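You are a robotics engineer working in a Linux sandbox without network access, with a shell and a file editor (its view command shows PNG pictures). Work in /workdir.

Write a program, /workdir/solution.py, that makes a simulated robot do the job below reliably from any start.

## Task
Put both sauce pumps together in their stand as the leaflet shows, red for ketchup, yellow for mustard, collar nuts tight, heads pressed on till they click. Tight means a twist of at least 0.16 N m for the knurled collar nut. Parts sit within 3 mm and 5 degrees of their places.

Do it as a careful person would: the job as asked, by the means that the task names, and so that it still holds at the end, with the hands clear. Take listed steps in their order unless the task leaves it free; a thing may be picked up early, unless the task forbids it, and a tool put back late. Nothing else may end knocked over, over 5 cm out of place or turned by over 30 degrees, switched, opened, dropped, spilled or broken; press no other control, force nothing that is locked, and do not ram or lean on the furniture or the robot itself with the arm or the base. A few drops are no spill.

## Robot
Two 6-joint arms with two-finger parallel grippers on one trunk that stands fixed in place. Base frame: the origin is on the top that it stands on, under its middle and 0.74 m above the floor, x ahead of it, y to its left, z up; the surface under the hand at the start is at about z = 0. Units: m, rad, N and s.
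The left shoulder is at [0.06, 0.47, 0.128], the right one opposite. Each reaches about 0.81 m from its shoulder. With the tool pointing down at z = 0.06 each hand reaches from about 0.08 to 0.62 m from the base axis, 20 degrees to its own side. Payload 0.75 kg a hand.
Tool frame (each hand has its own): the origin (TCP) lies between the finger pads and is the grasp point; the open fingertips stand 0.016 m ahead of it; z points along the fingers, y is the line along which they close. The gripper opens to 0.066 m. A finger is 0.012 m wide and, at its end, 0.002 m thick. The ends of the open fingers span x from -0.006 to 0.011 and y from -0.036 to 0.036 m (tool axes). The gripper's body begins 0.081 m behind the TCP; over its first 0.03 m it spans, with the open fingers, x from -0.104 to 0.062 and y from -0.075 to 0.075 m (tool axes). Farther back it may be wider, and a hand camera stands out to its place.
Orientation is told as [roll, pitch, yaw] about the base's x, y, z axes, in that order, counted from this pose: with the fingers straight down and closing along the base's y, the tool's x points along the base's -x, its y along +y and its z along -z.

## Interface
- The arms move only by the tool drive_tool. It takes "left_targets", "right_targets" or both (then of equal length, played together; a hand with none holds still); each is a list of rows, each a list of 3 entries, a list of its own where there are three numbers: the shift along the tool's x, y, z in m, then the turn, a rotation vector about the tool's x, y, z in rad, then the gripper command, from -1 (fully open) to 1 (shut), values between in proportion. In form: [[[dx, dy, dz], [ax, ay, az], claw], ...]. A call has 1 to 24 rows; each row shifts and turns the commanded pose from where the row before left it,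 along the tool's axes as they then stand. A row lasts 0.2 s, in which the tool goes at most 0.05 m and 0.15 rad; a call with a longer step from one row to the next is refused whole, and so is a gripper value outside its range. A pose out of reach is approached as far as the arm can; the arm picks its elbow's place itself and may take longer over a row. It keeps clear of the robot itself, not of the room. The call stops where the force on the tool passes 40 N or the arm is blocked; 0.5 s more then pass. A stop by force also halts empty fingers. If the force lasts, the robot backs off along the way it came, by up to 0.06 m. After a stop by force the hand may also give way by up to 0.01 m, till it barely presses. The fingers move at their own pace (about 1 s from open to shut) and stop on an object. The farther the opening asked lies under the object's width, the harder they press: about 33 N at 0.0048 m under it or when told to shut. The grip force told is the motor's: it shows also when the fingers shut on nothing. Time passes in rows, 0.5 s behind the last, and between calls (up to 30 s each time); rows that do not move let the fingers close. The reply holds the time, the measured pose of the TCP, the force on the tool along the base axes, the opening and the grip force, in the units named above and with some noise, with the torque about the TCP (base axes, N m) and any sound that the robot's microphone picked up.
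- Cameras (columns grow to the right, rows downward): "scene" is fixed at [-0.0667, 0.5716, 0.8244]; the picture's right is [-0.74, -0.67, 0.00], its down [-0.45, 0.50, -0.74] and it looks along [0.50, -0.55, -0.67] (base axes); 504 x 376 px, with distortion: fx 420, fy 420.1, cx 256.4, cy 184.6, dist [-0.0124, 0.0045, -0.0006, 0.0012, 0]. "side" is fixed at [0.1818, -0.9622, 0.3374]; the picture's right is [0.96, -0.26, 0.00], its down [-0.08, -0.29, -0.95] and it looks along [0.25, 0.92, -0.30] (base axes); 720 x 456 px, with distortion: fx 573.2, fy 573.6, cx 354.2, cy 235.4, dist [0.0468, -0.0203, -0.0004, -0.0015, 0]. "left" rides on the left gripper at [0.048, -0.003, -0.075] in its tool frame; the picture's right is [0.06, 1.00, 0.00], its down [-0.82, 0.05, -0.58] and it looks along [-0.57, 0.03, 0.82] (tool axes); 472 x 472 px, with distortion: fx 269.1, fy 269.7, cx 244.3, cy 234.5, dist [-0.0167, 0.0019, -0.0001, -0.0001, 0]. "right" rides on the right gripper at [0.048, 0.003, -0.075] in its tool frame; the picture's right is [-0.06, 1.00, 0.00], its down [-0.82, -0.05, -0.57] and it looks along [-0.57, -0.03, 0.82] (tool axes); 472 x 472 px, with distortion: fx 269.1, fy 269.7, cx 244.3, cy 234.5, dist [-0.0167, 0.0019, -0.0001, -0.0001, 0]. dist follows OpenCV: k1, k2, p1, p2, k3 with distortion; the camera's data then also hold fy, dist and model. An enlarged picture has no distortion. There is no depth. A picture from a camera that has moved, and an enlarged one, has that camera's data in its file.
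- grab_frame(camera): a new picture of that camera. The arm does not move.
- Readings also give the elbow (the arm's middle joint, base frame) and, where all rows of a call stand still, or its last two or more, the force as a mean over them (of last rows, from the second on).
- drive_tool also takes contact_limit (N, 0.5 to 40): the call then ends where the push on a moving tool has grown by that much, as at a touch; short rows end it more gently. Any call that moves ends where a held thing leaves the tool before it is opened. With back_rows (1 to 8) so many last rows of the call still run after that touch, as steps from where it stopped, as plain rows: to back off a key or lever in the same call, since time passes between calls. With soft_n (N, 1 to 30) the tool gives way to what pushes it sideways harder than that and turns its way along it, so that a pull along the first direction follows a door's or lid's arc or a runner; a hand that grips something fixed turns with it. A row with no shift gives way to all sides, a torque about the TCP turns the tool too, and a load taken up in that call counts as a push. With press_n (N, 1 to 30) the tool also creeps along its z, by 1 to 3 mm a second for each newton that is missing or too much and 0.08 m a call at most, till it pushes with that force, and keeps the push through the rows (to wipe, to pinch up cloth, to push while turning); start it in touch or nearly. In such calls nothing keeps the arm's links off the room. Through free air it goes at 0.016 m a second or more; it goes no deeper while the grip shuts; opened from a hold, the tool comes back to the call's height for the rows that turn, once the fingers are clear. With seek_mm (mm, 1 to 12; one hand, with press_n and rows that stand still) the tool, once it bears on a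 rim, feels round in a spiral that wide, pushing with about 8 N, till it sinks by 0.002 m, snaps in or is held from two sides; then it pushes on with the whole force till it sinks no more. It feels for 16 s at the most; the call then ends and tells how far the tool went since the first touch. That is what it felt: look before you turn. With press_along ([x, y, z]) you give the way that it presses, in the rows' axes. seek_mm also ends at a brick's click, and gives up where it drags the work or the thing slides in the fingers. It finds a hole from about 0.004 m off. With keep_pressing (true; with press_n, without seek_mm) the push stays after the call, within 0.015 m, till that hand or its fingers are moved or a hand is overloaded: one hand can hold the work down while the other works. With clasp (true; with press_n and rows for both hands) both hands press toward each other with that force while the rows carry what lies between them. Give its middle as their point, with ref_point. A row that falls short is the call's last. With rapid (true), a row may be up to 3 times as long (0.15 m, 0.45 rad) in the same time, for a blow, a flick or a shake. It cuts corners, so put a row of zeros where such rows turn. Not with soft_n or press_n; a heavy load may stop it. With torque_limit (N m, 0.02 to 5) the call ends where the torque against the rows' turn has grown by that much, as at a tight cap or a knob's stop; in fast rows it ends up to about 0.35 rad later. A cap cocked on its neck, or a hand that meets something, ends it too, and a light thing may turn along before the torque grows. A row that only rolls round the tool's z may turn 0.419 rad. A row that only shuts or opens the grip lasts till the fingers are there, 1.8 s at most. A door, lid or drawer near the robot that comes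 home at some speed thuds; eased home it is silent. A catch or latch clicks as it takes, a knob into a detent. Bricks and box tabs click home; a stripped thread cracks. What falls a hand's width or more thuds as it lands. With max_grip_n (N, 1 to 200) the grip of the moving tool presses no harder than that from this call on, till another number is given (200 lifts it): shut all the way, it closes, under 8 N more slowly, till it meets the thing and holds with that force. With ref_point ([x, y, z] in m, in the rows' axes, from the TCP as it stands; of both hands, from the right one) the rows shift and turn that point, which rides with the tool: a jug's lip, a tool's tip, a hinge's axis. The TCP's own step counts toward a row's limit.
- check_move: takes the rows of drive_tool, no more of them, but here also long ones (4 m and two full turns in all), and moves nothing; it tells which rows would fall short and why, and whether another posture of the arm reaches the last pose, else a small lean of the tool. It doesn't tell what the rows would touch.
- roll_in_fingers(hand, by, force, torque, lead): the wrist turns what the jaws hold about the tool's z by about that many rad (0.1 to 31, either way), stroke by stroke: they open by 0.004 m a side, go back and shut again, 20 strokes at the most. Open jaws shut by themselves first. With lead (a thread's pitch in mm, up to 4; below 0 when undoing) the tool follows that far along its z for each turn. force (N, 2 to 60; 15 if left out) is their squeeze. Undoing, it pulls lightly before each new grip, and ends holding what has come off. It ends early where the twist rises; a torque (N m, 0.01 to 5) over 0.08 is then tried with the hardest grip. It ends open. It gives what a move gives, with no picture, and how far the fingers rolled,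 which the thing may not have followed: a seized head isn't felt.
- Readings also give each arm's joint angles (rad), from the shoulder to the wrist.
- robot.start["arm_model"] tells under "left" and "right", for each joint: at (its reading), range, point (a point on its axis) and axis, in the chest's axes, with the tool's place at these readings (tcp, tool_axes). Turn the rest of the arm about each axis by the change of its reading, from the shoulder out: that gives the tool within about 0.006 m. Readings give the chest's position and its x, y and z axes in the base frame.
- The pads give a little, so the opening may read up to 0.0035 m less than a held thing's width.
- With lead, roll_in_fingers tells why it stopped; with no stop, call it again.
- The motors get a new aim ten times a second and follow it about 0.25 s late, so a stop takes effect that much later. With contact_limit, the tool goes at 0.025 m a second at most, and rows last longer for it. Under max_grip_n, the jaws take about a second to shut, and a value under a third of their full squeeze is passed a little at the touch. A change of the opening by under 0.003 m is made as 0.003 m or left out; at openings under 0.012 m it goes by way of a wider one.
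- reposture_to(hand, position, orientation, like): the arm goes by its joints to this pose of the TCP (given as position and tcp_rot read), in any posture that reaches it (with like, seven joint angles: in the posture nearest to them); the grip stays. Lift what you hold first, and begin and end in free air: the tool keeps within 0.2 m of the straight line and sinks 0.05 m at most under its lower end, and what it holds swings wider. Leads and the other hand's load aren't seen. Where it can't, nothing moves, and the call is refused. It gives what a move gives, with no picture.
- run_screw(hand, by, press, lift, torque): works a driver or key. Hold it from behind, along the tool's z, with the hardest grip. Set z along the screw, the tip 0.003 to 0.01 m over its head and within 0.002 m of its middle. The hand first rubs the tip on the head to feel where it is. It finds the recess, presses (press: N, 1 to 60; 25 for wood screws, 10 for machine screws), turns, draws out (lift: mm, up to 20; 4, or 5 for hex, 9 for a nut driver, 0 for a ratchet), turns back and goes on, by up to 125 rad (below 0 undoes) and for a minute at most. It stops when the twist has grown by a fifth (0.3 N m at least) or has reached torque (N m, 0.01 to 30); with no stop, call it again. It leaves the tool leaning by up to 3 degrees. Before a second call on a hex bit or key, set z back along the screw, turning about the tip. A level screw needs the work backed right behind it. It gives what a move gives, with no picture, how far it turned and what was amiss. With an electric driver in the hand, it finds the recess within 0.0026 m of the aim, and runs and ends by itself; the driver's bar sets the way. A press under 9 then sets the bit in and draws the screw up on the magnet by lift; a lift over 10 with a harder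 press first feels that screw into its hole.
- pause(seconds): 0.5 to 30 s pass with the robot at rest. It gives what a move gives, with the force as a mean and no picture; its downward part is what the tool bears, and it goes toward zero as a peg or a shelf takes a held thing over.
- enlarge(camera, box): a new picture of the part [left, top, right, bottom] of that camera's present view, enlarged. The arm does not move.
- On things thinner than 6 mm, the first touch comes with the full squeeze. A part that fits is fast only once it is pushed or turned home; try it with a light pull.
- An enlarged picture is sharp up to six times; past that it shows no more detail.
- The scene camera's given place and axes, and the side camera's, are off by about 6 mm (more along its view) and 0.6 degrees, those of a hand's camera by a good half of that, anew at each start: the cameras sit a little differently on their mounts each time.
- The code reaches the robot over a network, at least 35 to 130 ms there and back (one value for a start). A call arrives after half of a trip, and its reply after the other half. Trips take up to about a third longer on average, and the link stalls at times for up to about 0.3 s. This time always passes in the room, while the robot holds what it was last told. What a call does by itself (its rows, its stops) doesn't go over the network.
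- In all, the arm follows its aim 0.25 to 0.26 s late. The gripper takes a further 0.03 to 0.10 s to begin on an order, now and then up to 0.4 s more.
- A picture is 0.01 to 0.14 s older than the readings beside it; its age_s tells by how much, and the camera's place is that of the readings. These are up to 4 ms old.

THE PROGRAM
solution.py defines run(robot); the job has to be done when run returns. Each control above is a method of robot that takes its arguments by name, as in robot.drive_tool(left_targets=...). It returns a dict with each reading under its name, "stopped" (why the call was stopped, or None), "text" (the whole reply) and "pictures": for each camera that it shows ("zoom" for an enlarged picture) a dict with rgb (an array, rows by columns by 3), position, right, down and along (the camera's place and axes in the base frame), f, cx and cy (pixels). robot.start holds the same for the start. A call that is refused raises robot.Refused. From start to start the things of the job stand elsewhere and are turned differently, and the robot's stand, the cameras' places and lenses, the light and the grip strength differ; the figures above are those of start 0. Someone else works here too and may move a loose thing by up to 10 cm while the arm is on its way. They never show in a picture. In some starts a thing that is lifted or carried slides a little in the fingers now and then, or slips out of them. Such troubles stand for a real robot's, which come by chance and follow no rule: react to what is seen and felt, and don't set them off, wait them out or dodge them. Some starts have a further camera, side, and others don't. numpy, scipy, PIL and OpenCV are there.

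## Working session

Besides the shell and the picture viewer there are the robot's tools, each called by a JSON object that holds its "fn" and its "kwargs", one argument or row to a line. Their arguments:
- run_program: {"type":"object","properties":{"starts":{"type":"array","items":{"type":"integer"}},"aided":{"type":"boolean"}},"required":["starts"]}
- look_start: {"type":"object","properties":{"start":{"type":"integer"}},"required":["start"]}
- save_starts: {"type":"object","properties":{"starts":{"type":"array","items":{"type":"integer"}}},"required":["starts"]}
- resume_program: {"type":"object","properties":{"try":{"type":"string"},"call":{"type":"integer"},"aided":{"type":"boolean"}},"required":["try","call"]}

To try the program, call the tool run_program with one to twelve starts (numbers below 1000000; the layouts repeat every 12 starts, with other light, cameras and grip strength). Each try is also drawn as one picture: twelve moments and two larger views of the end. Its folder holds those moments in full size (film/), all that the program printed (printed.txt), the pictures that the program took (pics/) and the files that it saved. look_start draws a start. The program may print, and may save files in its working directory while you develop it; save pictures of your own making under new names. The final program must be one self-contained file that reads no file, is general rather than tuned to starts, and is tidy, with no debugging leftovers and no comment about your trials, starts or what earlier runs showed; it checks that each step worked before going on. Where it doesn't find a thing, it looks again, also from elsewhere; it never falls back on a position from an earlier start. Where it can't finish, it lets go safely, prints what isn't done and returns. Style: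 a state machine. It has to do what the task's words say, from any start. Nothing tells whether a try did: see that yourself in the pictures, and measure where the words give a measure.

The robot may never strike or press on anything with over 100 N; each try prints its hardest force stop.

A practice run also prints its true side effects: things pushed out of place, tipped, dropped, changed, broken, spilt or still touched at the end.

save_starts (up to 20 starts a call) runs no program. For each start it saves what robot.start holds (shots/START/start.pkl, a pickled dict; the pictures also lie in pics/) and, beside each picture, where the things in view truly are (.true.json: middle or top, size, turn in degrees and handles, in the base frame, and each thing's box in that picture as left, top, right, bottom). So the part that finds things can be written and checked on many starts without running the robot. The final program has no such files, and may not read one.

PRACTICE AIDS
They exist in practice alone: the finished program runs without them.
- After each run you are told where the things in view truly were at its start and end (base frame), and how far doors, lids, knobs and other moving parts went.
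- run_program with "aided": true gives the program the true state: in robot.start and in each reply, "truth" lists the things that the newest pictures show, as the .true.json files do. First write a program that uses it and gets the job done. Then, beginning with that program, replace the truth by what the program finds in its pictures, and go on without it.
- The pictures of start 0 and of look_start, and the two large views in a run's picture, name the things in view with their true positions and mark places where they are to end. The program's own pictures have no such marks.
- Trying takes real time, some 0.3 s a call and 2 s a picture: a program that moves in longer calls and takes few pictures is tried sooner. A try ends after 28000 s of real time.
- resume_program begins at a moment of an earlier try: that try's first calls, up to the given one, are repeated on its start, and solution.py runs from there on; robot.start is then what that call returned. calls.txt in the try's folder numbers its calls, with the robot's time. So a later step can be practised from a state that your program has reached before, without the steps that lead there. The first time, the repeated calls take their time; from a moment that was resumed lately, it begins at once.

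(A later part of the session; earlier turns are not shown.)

```bash
cd /workdir && wc -l src/*.py && cat build.sh
```

```text
    35 src/00_head.py
    97 src/10_geometry.py
    73 src/20_kinematics.py
   286 src/30_shapes.py
   139 src/40_atlas.py
   179 src/50_vision.py
   213 src/60_arm.py
   127 src/70_eyes.py
   200 src/75_finder.py
   277 src/80_planner.py
   110 src/85_cell.py
   491 src/90_job.py
  2227 total
#!/bin/bash
cd /workdir
python3 - "$@" <<'PY'
import sys,glob
parts=[open(f).read().strip('\n') for f in sorted(glob.glob('src/*.py'))+sys.argv[1:]]
open('solution.py','w').write('\n\n\n'.join(parts)+'\n')
PY
python3 -m py_compile solution.py
```

```bash
cd /workdir && ls runs | tail -20 && tail -80 runs/033_start26/log.txt | cut -c1-220
```

```text
025_start16
025_start17
025_start18
025_start19
025_start20
025_start21
025_start22
025_start23
027_start21
027_start24
027_start25
027_start26
027_start27
027_start28
028_start21
029_start21
030_start24
031_start24
032_start24
033_start26
   fit c234 le x1.9 rjar      n82 q0.55 b5 s3.3 [ 0.4  1.7 -0.3  0.1  0.1  0.4]
   fit c235 si x4.8 rjar      n122 q0.89 b1 s4.2 [ 0.4  0.5  2.1 -0.1  0.8  0.2]
   LOOK c236 le+si+sc jar:0.68
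    c237 l drive2 [-17.5  12.5   2. ] miss [0.3 1.5 0.2] F [  3.2 -12.7  -3. ] w 23.4
    c238 l drive1 [-0.5 -1.6 -0.4] miss [ 0.6 -0.   1.5] F [-2.5  9.6  0.7] w 23.4
   fit c239 le x1.9 rjar      n74 q0.11 b5 s1.0 [-0.5  0.3 -0.   0.   0.1  0. ]
   fit c239 le x1.9 rjar      n74 q0.13 b74 s0.9 [-4.9  1.6 -0.3  0.1 -0.2 -3.4]
   LOOK c239 le jar:0.00
   fit c240 le x1.9 rjar      n74 q0.09 b5 s2.5 [-1.6 -0.1 -0.1 -0.  -0.   0. ]
   fit c241 si x4.8 rjar      n122 q0.18 b1 s1.5 [-0.3 -0.  -0.2 -0.   0.  -0. ]
   fit c242 sc x5.9 rjar      n79 q0.07 b1 s0.3 [-0.1 -0.1 -0.4  0.   0.   0. ]
   fit c240 le x1.9 rjar      n74 q0.11 b74 s1.0 [-4.4 -6.2  0.5  0.1 -0.2 -1.9]
   fit c241 si x4.8 rjar      n122 q0.84 b27 s2.9 [ -5.4   4.1 -17.   -0.1   9.3   2.3]
   fit c242 sc x5.9 rjar      n90 q0.70 b1 s2.0 [ 0.2  0.5  2.7  0.2 -0.   0. ]
   fit c241 si x4.8 rjar      n122 q0.84 b27 s2.9 [ -5.4   4.1 -17.   -0.1   9.3   2.3]
   fit c242 sc x5.9 rjar      n90 q0.70 b1 s2.0 [ 0.2  0.5  2.7  0.2 -0.   0. ]
   fit c240 le x1.9 rjar      n58 q0.53 b5 s2.7 [-1.5  0.7  0.4  0.  -0.1  0.1]
   fit c242 sc x5.9 rjar      n79 q0.77 b18 s3.0 [ 2.2 14.  -9.9  0.   6.1  7.4]
   fit c240 le x1.9 rjar      n61 q0.52 b6 s2.8 [-1.7  0.5  0.4  0.  -0.1  0.1]
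   fit c241 si x4.8 rjar      n107 q0.96 b1 s1.8 [ 0.4  0.1  0.  -0.1  0.  -0. ]
   LOOK c242 le+si+sc jar:0.69
    c243 l drive2 [-22.9   7.2  -2.2] miss [11.1 -4.6  0.9] F [-0.2  3.5 -0.1] w 23.4
    c244 l drive1 [-11.1   4.8  -0.8] miss [11.1 -4.8  0.8] F [-1.   2.4  0.8] w 23.4
    c245 l drive1 [-11.1   4.8  -0.8] miss [11.1 -4.8  0.8] F [-0.9  4.5  0.6] w 23.4
    c246 l drive1 [-11.1   4.8  -0.8] miss [11.1 -4.8  0.8] F [-1.   4.2  1. ] w 23.4
   fit c247 le x1.9 rjar      n53 q0.17 b4 s2.0 [-0.8 -0.1 -0.1 -0.   0.1  0.1]
   LOOK c247 le jar:0.00
   fit c248 le x1.9 rjar      n53 q0.21 b4 s2.7 [ 1.1 -0.2  0.  -0.  -0.1 -0.2]
   fit c249 si x4.8 rjar      n122 q0.28 b1 s3.7 [-0.5  0.1  0.8 -0.   0.   0. ]
   fit c250 sc x5.9 rjar      n79 q0.08 b1 s0.2 [0.1 0.1 0.4 0.  0.  0. ]
   fit c249 si x4.8 rjar      n122 q0.88 b29 s1.3 [-2.3  1.8 -7.1 -0.1  2.7  0.7]
   fit c250 sc x5.9 rjar      n83 q0.65 b1 s1.6 [ 0.2  0.5  2.3  0.2 -0.   0. ]
   fit c249 si x4.8 rjar      n122 q0.88 b29 s1.3 [-2.3  1.8 -7.1 -0.1  2.7  0.7]
   fit c250 sc x5.9 rjar      n83 q0.65 b1 s1.6 [ 0.2  0.5  2.3  0.2 -0.   0. ]
   fit c248 le x1.9 rjar      n59 q0.47 b5 s2.2 [-0.6  0.9 -0.7 -0.1 -0.1  0.1]
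   fit c250 sc x5.9 rjar      n79 q0.68 b18 s1.6 [ 0.9  6.3 -3.5  0.1  1.8  2.2]
   fit c248 le x1.9 rjar      n60 q0.50 b5 s3.4 [ 1.6  0.4  0.5  0.2 -0.2 -0.1]
   fit c249 si x4.8 rjar      n133 q0.85 b1 s1.5 [ 0.5  0.1  0.1 -0.1 -0.   0. ]
   LOOK c250 le+si+sc jar:0.51
    c251 l drive2 [-18.6   9.8  -0.9] miss [ 18.8 -10.    0.8] F [-1.5  3.7  1. ] w 23.4
    c252 l drive2 [-18.8  10.   -0.8] miss [ 18.8 -10.    0.8] F [-0.5  3.3  1.3] w 23.4
    c253 l drive2 [-18.8  10.   -0.8] miss [ 18.8 -10.    0.8] F [-0.3  3.9  1. ] w 23.4
    c254 l drive2 [-18.8  10.   -0.8] miss [ 18.8 -10.    0.8] F [-0.1  3.8  0.5] w 23.4
   fit c255 le x1.8 rjar      n60 q0.49 b4 s3.8 [ 1.8  0.3 -0.   0.1 -0.1 -0.2]
   fit c255 le x1.8 rjar      n60 q0.58 b71 s1.0 [ 2.3  0.3  0.2 -0.  -0.2  0.2]
   LOOK c255 le jar:0.00
   fit c256 le x1.8 rjar      n60 q0.50 b4 s2.1 [-0.6  0.9 -0.5 -0.  -0.1  0.1]
   fit c257 si x4.7 rjar      n134 q0.85 b1 s0.9 [ 0.1  0.1  0.2 -0.1 -0.   0. ]
   fit c258 sc x5.9 rjar      n83 q0.65 b1 s1.3 [ 0.4  0.6  2.3  0.2 -0.   0. ]
   fit c256 le x1.8 rjar      n60 q0.57 b71 s1.0 [ 2.2  0.3  0.5  0.  -0.1  0.2]
   fit c257 si x4.7 rjar      n134 q0.85 b29 s0.8 [ 0.1  0.1  0.2 -0.1 -0.   0. ]
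   fit c258 sc x5.9 rjar      n83 q0.66 b1 s1.5 [ 0.4  0.6  2.4  0.2 -0.   0. ]
   fit c257 si x4.7 rjar      n134 q0.85 b29 s0.8 [ 0.1  0.1  0.2 -0.1 -0.   0. ]
   fit c258 sc x5.9 rjar      n83 q0.66 b1 s1.5 [ 0.4  0.6  2.4  0.2 -0.   0. ]
   fit c256 le x1.8 rjar      n60 q0.50 b4 s2.1 [-0.5  0.9 -0.5 -0.  -0.1  0.1]
   fit c258 sc x5.9 rjar      n82 q0.67 b18 s1.2 [ 0.2  0.5  1.6  0.2 -0.   0. ]
   fit c256 le x1.8 rjar      n61 q0.55 b5 s3.5 [ 1.5  0.5  0.7  0.2 -0.1 -0.2]
   fit c257 si x4.7 rjar      n134 q0.85 b1 s2.5 [ 0.7  0.1  0.3 -0.1  0.2  0.1]
   LOOK c258 le+si+sc jar:0.69
PRINT trouble: the fingers don't get round the red pump's jar
STATE recover c258 t414 real428 cpu76 the red pump's jar 
    c261 l drive5 [ 0.6  0.  74.7] miss [  2.3  -1.3 -14. ] F [ 0.7 -0.7 -3.9] w 23.4
STATE choose c261 t421 real434 cpu76  
PRINT trouble: no arm can move the red pump's jar
STATE recover c261 t421 real436 cpu78 the red pump's jar 
    c264 l drive2 [ 0.3  0.  29.9] miss [-0.9 -1.1 -5.3] F [ 0.7 -2.3 -4.4] w 23.4
STATE choose c264 t426 real440 cpu78  
PRINT trouble: no arm can move the red pump's jar
STATE recover c264 t426 real441 cpu79 the red pump's jar 
    c267 l drive2 [ 0.2  0.  29.9] miss [-1.4 -0.8 -2.8] F [-0.1 -1.  -3.9] w 23.4
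STATE choose c267 t432 real445 cpu79  
PRINT trouble: no arm can move the red pump's jar
STATE recover c267 t432 real447 cpu81 the red pump's jar 
    c270 l drive2 [ 0.2  0.  24.9] miss [-0.3 -1.  -2. ] F [-0.3  0.4 -3.8] w 23.4
STATE choose c270 t438 real451 cpu81  
PRINT trouble: no arm can move the red pump's jar
STATE give_up c270 t438 real452 cpu82 the red pump's jar 
STATE finish c271 t440 real454 cpu82 the red pump's jar 
PRINT not done: set in red jar, set in yellow jar, set in red lid, set in yellow lid, set in red barrel, set in yellow barrel, set in red ball, set in yellow ball, set in red spring, set in yellow spring, set in red pist
END c273 t447 real458
```

```bash
cd /workdir && cat src/00_head.py src/60_arm.py src/85_cell.py
```

```text
"""Twin sauce pump: puts both pumps together in their stand, in the leaflet's order.

The hand cameras find each part by fitting a model of its edges.  A Kalman filter joins these
fits into one map of the parts and learns on the way how far each arm truly lies from its
readings.  A state machine (class Job) picks, carries, sets in and checks one part after another.
Lengths are in m and angles in rad unless a name says otherwise.
"""
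import contextlib
import itertools
import math
from typing import NamedTuple

import cv2
import numpy as np
from scipy.spatial.transform import Rotation

MM = 0.001
DEG = math.pi / 180
X, Y, Z = np.eye(3)


class Trouble(Exception):
    """A step did not work; the text tells what was found."""


class NoWay(Trouble):
    """An arm can't get there; it has not moved."""


class Lost(Trouble):
    """A thing is not where the map has it."""

    def __init__(self, thing):
        super().__init__(f"{thing} is not where it was")
        self.thing = thing
# ---------------------------------------------------------------- one arm

class Arm:
    """Moves one arm by its joints, against their friction, and knows where its tool truly is."""

    ERRORS = spread(*[2 * DEG] * 3, *[4 * DEG] * 3, *[0.004, 0.006, 0.02, 0.02], *[2 * MM] * 3, *[0.4 * DEG] * 3)
    STRAY = loose(0.7 * MM, 0.15 * DEG)
    SAG = np.array([0, 0.0033, 0.0005, 0.003, 0.003, 0])
    FRICTION = np.array([0.0018, 0.003, 0.002, 0.002, 0.002, 0.0015])
    FRICTION_BY_LOAD = 0.0013
    STIFFNESS = 280.0
    OPEN, HARDEST = 66 * MM, 200

    def __init__(self, robot, atlas, side):
        self.robot, self.atlas, self.side, self.heard = robot, atlas, side, ""
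        start = robot.start
        self.chain = Chain(start["arm_model"][side], np.array(start["chest position"]))
        self.errors = np.zeros(22)
        self.at = atlas.enrol(self, np.pad(self.ERRORS, (0, 6)) + np.pad(self.STRAY, (16, 0)))
        self.joints = np.array(start[side + "_joint angles"])[self.chain.used]
        self.read(start)
        self.camera = Camera(robot, atlas, side, self)
        self.command, self.claw, self.held = self.joints.copy(), -1.0, None
        self.way, self.slip = np.zeros(6), -self.SAG * self.chain.loads(self.joints)

    # Where the tool truly is.

    def read(self, reply):
        self.reply, self.opening = reply, reply[self.side + "_grip_width"]
        self.heard += str(reply.get("heard", ""))
        axes = Rotation.from_euler("xyz", reply[self.side + "_tcp_rot"]).as_matrix() @ DOWN
        self.place(np.array(reply[self.side + "_joint angles"])[self.chain.used], pose(reply[self.side + "_position"], axes))

    def place(self, near, reading):
        """Takes the joints next to near that give this reading of the tool's pose."""
        self.stand_at(near + np.linalg.lstsq(self.chain.slope(near), between(self.chain.forward(near), reading), 0.01)[0])

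    def stand_at(self, joints):
        """Reckons with these joint readings; the part of the error that goes with the posture fades."""
        way = norm(joints - self.joints)
        keep = math.exp(-way / 0.5) * (0.93 if way > 0.003 else 1)
        self.atlas.fade(slice(self.at.stop - 6, self.at.stop), keep, self.STRAY * (1 - keep ** 2))
        self.errors = np.r_[self.errors[:16], self.errors[16:] * keep]
        self.joints = joints
        self.pose = self.tool_at(joints)

    def absorb(self, step):
        self.errors = self.errors + step
        self.pose = self.tool_at(self.joints)

    def bend(self, joints):
        return self.errors[:6] + self.chain.loads(joints) * np.r_[0, self.errors[6:10], 0]

    def drift(self, frame):
        return lever(frame[:3, 3] - self.chain.shoulder) @ self.errors[10:16] + self.errors[16:]

    def tool_at(self, joints):
        frame = self.chain.forward(joints + self.bend(joints))
        return nudge(frame, self.drift(frame))

    def joints_for(self, goal):
        """The joint readings that put the tool truly at goal; None where the arm can't work."""
        joints = self.chain.inverse(nudge(goal, -self.drift(goal)))
        if joints is None:
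            return None
        joints = joints - self.bend(joints)
        return joints if self.chain.allows(joints) else None

    def slope(self):
        by_joint = self.chain.slope(self.joints + self.bend(self.joints))
        slope = np.zeros((6, len(self.atlas.cov)))
        slope[:, self.at] = np.c_[by_joint, (by_joint * self.chain.loads(self.joints))[:, 1:5],
                                  lever(self.pose[:3, 3] - self.chain.shoulder), np.eye(6)]
        return slope

    def solids(self, camera):
        """Shapes and poses of what may stand in this camera's way."""
        hand = Shape()
        hand.boxes = hand_boxes(self.opening)[:2 * len(FINGER_SLABS) if camera is self.camera else None]
        shoulder, elbow, wrist = self.chain.links(self.joints + self.bend(self.joints))[1][[1, 2, 4]]
        limbs = [limb(shoulder * (1, 1, 0), shoulder, 0.07), limb(shoulder, elbow, 0.035), limb(elbow, wrist, 0.04)]
        return [(hand, self.pose)] + ([] if camera is self.camera else limbs)

    # Moving.  A joint trails its command by its sag and by its friction, which acts against its way.

    def lag(self, joints):
        loads = self.chain.loads(joints)
        return self.slip + self.SAG * loads - self.way * (self.FRICTION + self.FRICTION_BY_LOAD * abs(loads))

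    def call(self, rows, **options):
        for start in range(0, len(rows), 24):
            self.heed(self.robot.drive_tool(**{self.side + "_targets": rows[start:start + 24]}, **options))

    def heed(self, reply):
        self.read(reply)
        if reply["stopped"]:
            self.anchor()
            raise Trouble(f"the {self.side} arm was stopped: {reply['stopped']}")

    def anchor(self):
        """After a stop, the robot takes the measured pose for its command."""
        self.command, self.slip = self.joints.copy(), np.zeros(6)

    def rows_to(self, command, pace):
        """Rows that take the command there along a line in the joints, easing in and out."""
        probes = [self.chain.forward(self.command + (command - self.command) * k / 8) for k in range(9)]
        hops = np.array([between(a, b) for a, b in zip(probes, probes[1:])])
        count = math.ceil(12 * max(np.linalg.norm(hops[:, :3], axis=1).max() / pace,
                                   np.linalg.norm(hops[:, 3:], axis=1).max() / (3 * pace), 0.01))
        share = np.linspace(0, 1, count + 1)
        frames = [self.chain.forward(self.command + (command - self.command) * s) for s in share ** 2 * (3 - 2 * share)]
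        self.command = command
        hops = [inv(a) @ b for a, b in zip(frames, frames[1:])]
        return [[hop[:3, 3].tolist(), rotvec(hop).tolist(), self.claw] for hop in hops]

    def still(self, count):
        return [[[0.0] * 3, [0.0] * 3, self.claw]] * count

    def drive(self, path, pace=0.02, learn=0.7):
        """Moves through these joint readings, and learns from how far it then trails."""
        rows = []
        for last, joints in zip([self.joints] + path, path):
            self.way = np.clip(self.way + (joints - last) / 0.002, -1, 1)
            rows += self.rows_to(joints - self.lag(joints), pace)
        self.call(rows + self.still(1))
        behind = self.joints - self.command - self.lag(self.joints)
        if abs(behind).max() > 0.25:
            raise Trouble(f"the {self.side} arm doesn't follow")
        self.slip = self.slip + learn * behind

    def unbend(self, joints):
        """Goes to these joints from a stretched posture.

        A straight elbow could fold either way; tipping the hand beyond the wrist's range starts it the right way."""
        if self.chain.stretch(self.joints) > 0.997:
            tipped = np.r_[self.joints[:4], self.chain.limits[4, 1] + 0.13, self.joints[5]]
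            self.call(self.rows_to(tipped, 0.01) + self.still(3))
        goal, like = self.chain.forward(joints), np.zeros(7)
        like[self.chain.used] = joints
        angles = Rotation.from_matrix(goal[:3, :3] @ DOWN).as_euler("xyz")
        reply = self.robot.reposture_to(hand=self.side, position=goal[:3, 3].tolist(), orientation=angles.tolist(), like=like.tolist())
        self.command, self.slip = joints, np.zeros(6)
        self.heed(reply)

    def line_to(self, goal, pitch=0.015):
        """Joint readings along the straight way to goal."""
        step = between(self.pose, goal)
        count = max(1, math.ceil(norm(step[:3]) / pitch), math.ceil(norm(step[3:]) / 0.2))
        path = [self.joints_for(nudge(self.pose, step * (k + 1) / count)) for k in range(count)]
        if any(joints is None for joints in path):
            raise NoWay(f"the {self.side} arm can't reach there")
        return path

    def move(self, goal, within=3 * MM, tries=4, point=(0, 0, 0)):
        """Goes straight to goal and corrects till this point of the tool is that near sideways."""
        for attempt in range(tries + 1):
            miss, turn = apply(goal, point) - apply(self.pose, point), between(self.pose, goal)[3:]
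            level, square = abs(miss[2]) < within + 0.7 * MM, norm(turn) < 0.3 * DEG + 5 * within
            if norm(miss[:2]) < within and level and square or attempt == tries:
                return norm(miss[:2])
            axes = self.pose[:3, :3] if square and norm(miss) < 4 * MM else goal[:3, :3]
            self.drive(self.line_to(pose(apply(goal, point) - axes @ point, axes)))

    def lower(self, goal, strides, point=(0, 0, 0), give=4 * MM):
        """Goes down on goal's plumb line by these strides; stops where this point of the tool stays behind by give."""
        def offset():
            return apply(self.pose, point) - apply(goal, point)

        aim, trim, forces = offset()[2], np.zeros(3), []
        for stride in strides:
            before, aim = offset()[2], aim - stride
            self.drive(self.line_to(shifted(goal, Z * aim + trim)), pace=0.008, learn=0.0)
            forces.append(self.reply[self.side + "_force"][2])
            if before - offset()[2] > 0.6 * stride:
                trim = np.clip(trim - offset() * (0.6, 0.6, 0), -3 * MM, 3 * MM)
            if offset()[2] - aim > (give / 2 if forces[-1] > max(forces[0], 2) + 4 else give):
                break
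        self.relax()

    def relax(self):
        """Ends a push."""
        self.drive([self.joints], learn=0.0)

    def push(self, force):
        """Presses straight down with this much more force on what the fingertips touch; gives the force read."""
        torques = self.chain.slope(self.joints)[2] * -force
        self.call(self.rows_to(self.command + torques / self.STIFFNESS, 0.006) + self.still(2))
        return self.reply.get(self.side + "_mean force", self.reply[self.side + "_force"])[2]

    def roll(self, angle, twist):
        """Screws what lies between the open fingers; tells how far they rolled and whether the twist was reached."""
        self.call(self.still(1), max_grip_n=self.HARDEST)
        lead = math.copysign(3, angle)
        self.read(self.robot.roll_in_fingers(hand=self.side, by=angle, force=15, torque=twist, lead=lead))
        self.anchor()
        rolled, text = self.reply.get("fingers rolled", 0.0), self.reply["text"]
        self.open_to(self.OPEN)
        return rolled, "rose to the torque" in text

    def clicked(self):
        return "snap" in self.heard or "click" in self.heard

    def empty(self):
        """Whether the shut fingers have met each other."""
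        return self.opening < 0.8 * MM

    def open_to(self, opening):
        self.claw = float(np.clip(1 - 2 * opening / self.OPEN, -1, 1))
        self.call(self.still(3))

    def shut(self, force):
        self.claw = 1.0
        self.call(self.still(4), max_grip_n=force)
# ---------------------------------------------------------------- both arms among the things

class Cell:
    """Moves the arms clear of the things and of each other, and shows them the table from many sides."""

    # Bearing from the shoulder toward the middle (degrees), distance, and the fingers' lean (degrees).
    OUTLOOKS = [(45, 0.30, 10), (78, 0.30, 10), (115, 0.22, 0), (70, 0.17, 0), (20, 0.17, 0), (10, 0.32, 10)]
    PARKED = (-15, 0.25, 0)
    ALOFT = 0.32

    def __init__(self, robot):
        self.atlas, self.things, self.table, self.out = Atlas(), [], [], None
        self.arms = [Arm(robot, self.atlas, side) for side in ("right", "left")]
        self.eyes = Eyes(robot, self.atlas, self.arms, self.things)
        self.finder = Finder(self.eyes)
        self.stand, self.leaflet = Thing(self.atlas, "stand"), Thing(self.atlas, "leaflet")
        bases = [post(arm.chain.shoulder, (0.1, 0.02), (0.07, 0.17)) for arm in self.arms]
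        self.robot_cloud = np.concatenate(bases + [post(0 * Z, (0.055, 0.09), (0.03, 0.6))])

    def cloud(self, but=None):
        return np.concatenate([apply(thing.pose, thing.shape.cloud) for thing in self.things if thing is not but] + [self.robot_cloud])

    def space(self, arm):
        """What this arm must keep clear of, the other hand included."""
        other = next(other for other in self.arms if other is not arm)
        hand = [apply(other.pose, grid(*np.linspace(*box, 4).T)) for box in hand_boxes(other.opening)[-len(HAND_BOXES) - 2:]]
        return Space(np.concatenate([self.cloud(arm.held), *hand]), arm.opening, arm.held, arm.held and arm.held.local)

    def travel(self, arm, goal):
        """Takes the tool to goal; the other arm is parked first."""
        if self.out not in (None, arm):
            self.park(self.out)
        self.out = arm
        arm.drive(self.space(arm).route(arm, goal), pace=0.04)

    def park(self, arm):
        """Takes the hand out of the way, to where its camera watches the stand."""
        goal = self.outlook(arm, *self.PARKED)
        to_stand = self.stand.pose[:3, 3] - goal[:3, 3]
        watching = (pose(goal[:3, 3], tool_axes(heading(to_stand), tilt * DEG)) for tilt in (25, 15))
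        self.travel(arm, next((at for at in watching if self.stand in self.things and arm.joints_for(at) is not None), goal))
        self.out = None

    def rise(self, arm, least):
        """Lifts the tool straight up, so far at least and on till it is clear, as far as the arm reaches."""
        space, goal = self.space(arm), arm.pose
        for height in np.arange(0.01, least + 0.11, 0.005):
            higher = shifted(arm.pose, Z * height)
            if arm.joints_for(higher) is None:
                break
            goal = higher
            if height >= least and space.gap(goal) > 5 * MM:
                break
        arm.move(goal, 5 * MM, 1)

    def first_free(self, arm, goals):
        """The first of these tool poses that the arm reaches with room to spare."""
        space = self.space(arm)
        return next((goal for goal in goals if arm.joints_for(goal) is not None and space.gap(goal) > 8 * MM), None)

    def outlook(self, arm, bearing, distance, tilt):
        azimuth = -math.copysign(DEG, arm.chain.shoulder[1]) * bearing
        point = arm.chain.shoulder * (1, 1, 0) + rot(Z * azimuth) @ X * distance + Z * self.ALOFT
        return pose(point, tool_axes(azimuth, tilt * DEG))

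    @staticmethod
    def shoot(arm):
        view = arm.camera.view()
        return Shot(arm, arm.joints, view)

    def look_round(self):
        """Shots from above all things; they also show each camera's place on its hand."""
        shots = []
        for arm in self.arms:
            if arm.chain.stretch(arm.joints) > 0.97:
                arm.unbend(arm.joints_for(self.outlook(arm, *self.OUTLOOKS[0])))
            self.rise(arm, self.ALOFT - arm.pose[2, 3])
            for outlook in self.OUTLOOKS + [self.PARKED]:
                self.travel(arm, self.outlook(arm, *outlook))
                shots.append(self.shoot(arm))
            self.out = None
            self.eyes.calibrate(arm, [shot.view for shot in shots if shot.arm is arm])
        return shots

    def tour(self, centres, height):
        """Takes a camera this high over each centre, from two sides, and yields its arm: the nearer one, or the laden one."""
        def lookout(arm, centre, swing, tilt):
            axes = tool_axes(heading(centre - arm.chain.shoulder) + swing, tilt)
            camera = pose(axes=axes) @ arm.camera.mount
            ray = camera[:3, :3] @ arm.camera.lens.rays(arm.camera.lens.size * (0.5, 0.25))
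            return pose(centre + ray * height / ray[2] - camera[:3, 3], axes)

        arms = [arm for arm in self.arms if arm.held] or self.arms
        for arm in sorted(arms, key=lambda arm: arm is not self.out):
            for centre, swing in itertools.product(centres, (-20 * DEG, 20 * DEG)):
                if arm is min(arms, key=lambda arm: norm(centre - arm.chain.shoulder)):
                    goal = self.first_free(arm, (lookout(arm, centre, swing, tilt * DEG) for tilt in range(0, 50, 10)))
                    if goal is not None:
                        with contextlib.suppress(NoWay):
                            self.travel(arm, goal)
                            yield arm

    def look_over(self, centres, height):
        return [self.shoot(arm) for arm in self.tour(centres, height)]

    def map_table(self):
        """Notes the points between the things as places that are surely on the table."""
        outline = cv2.convexHull(np.float32([thing.pose[:2, 3] for thing in self.things if thing is not self.leaflet]))
        points = grid(np.arange(-0.3, 0.7, 0.025), np.arange(-0.7, 0.7, 0.025), [0])
        self.table = [point for point in points if cv2.pointPolygonTest(outline, tuple(point[:2]), False) >= 0]
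```

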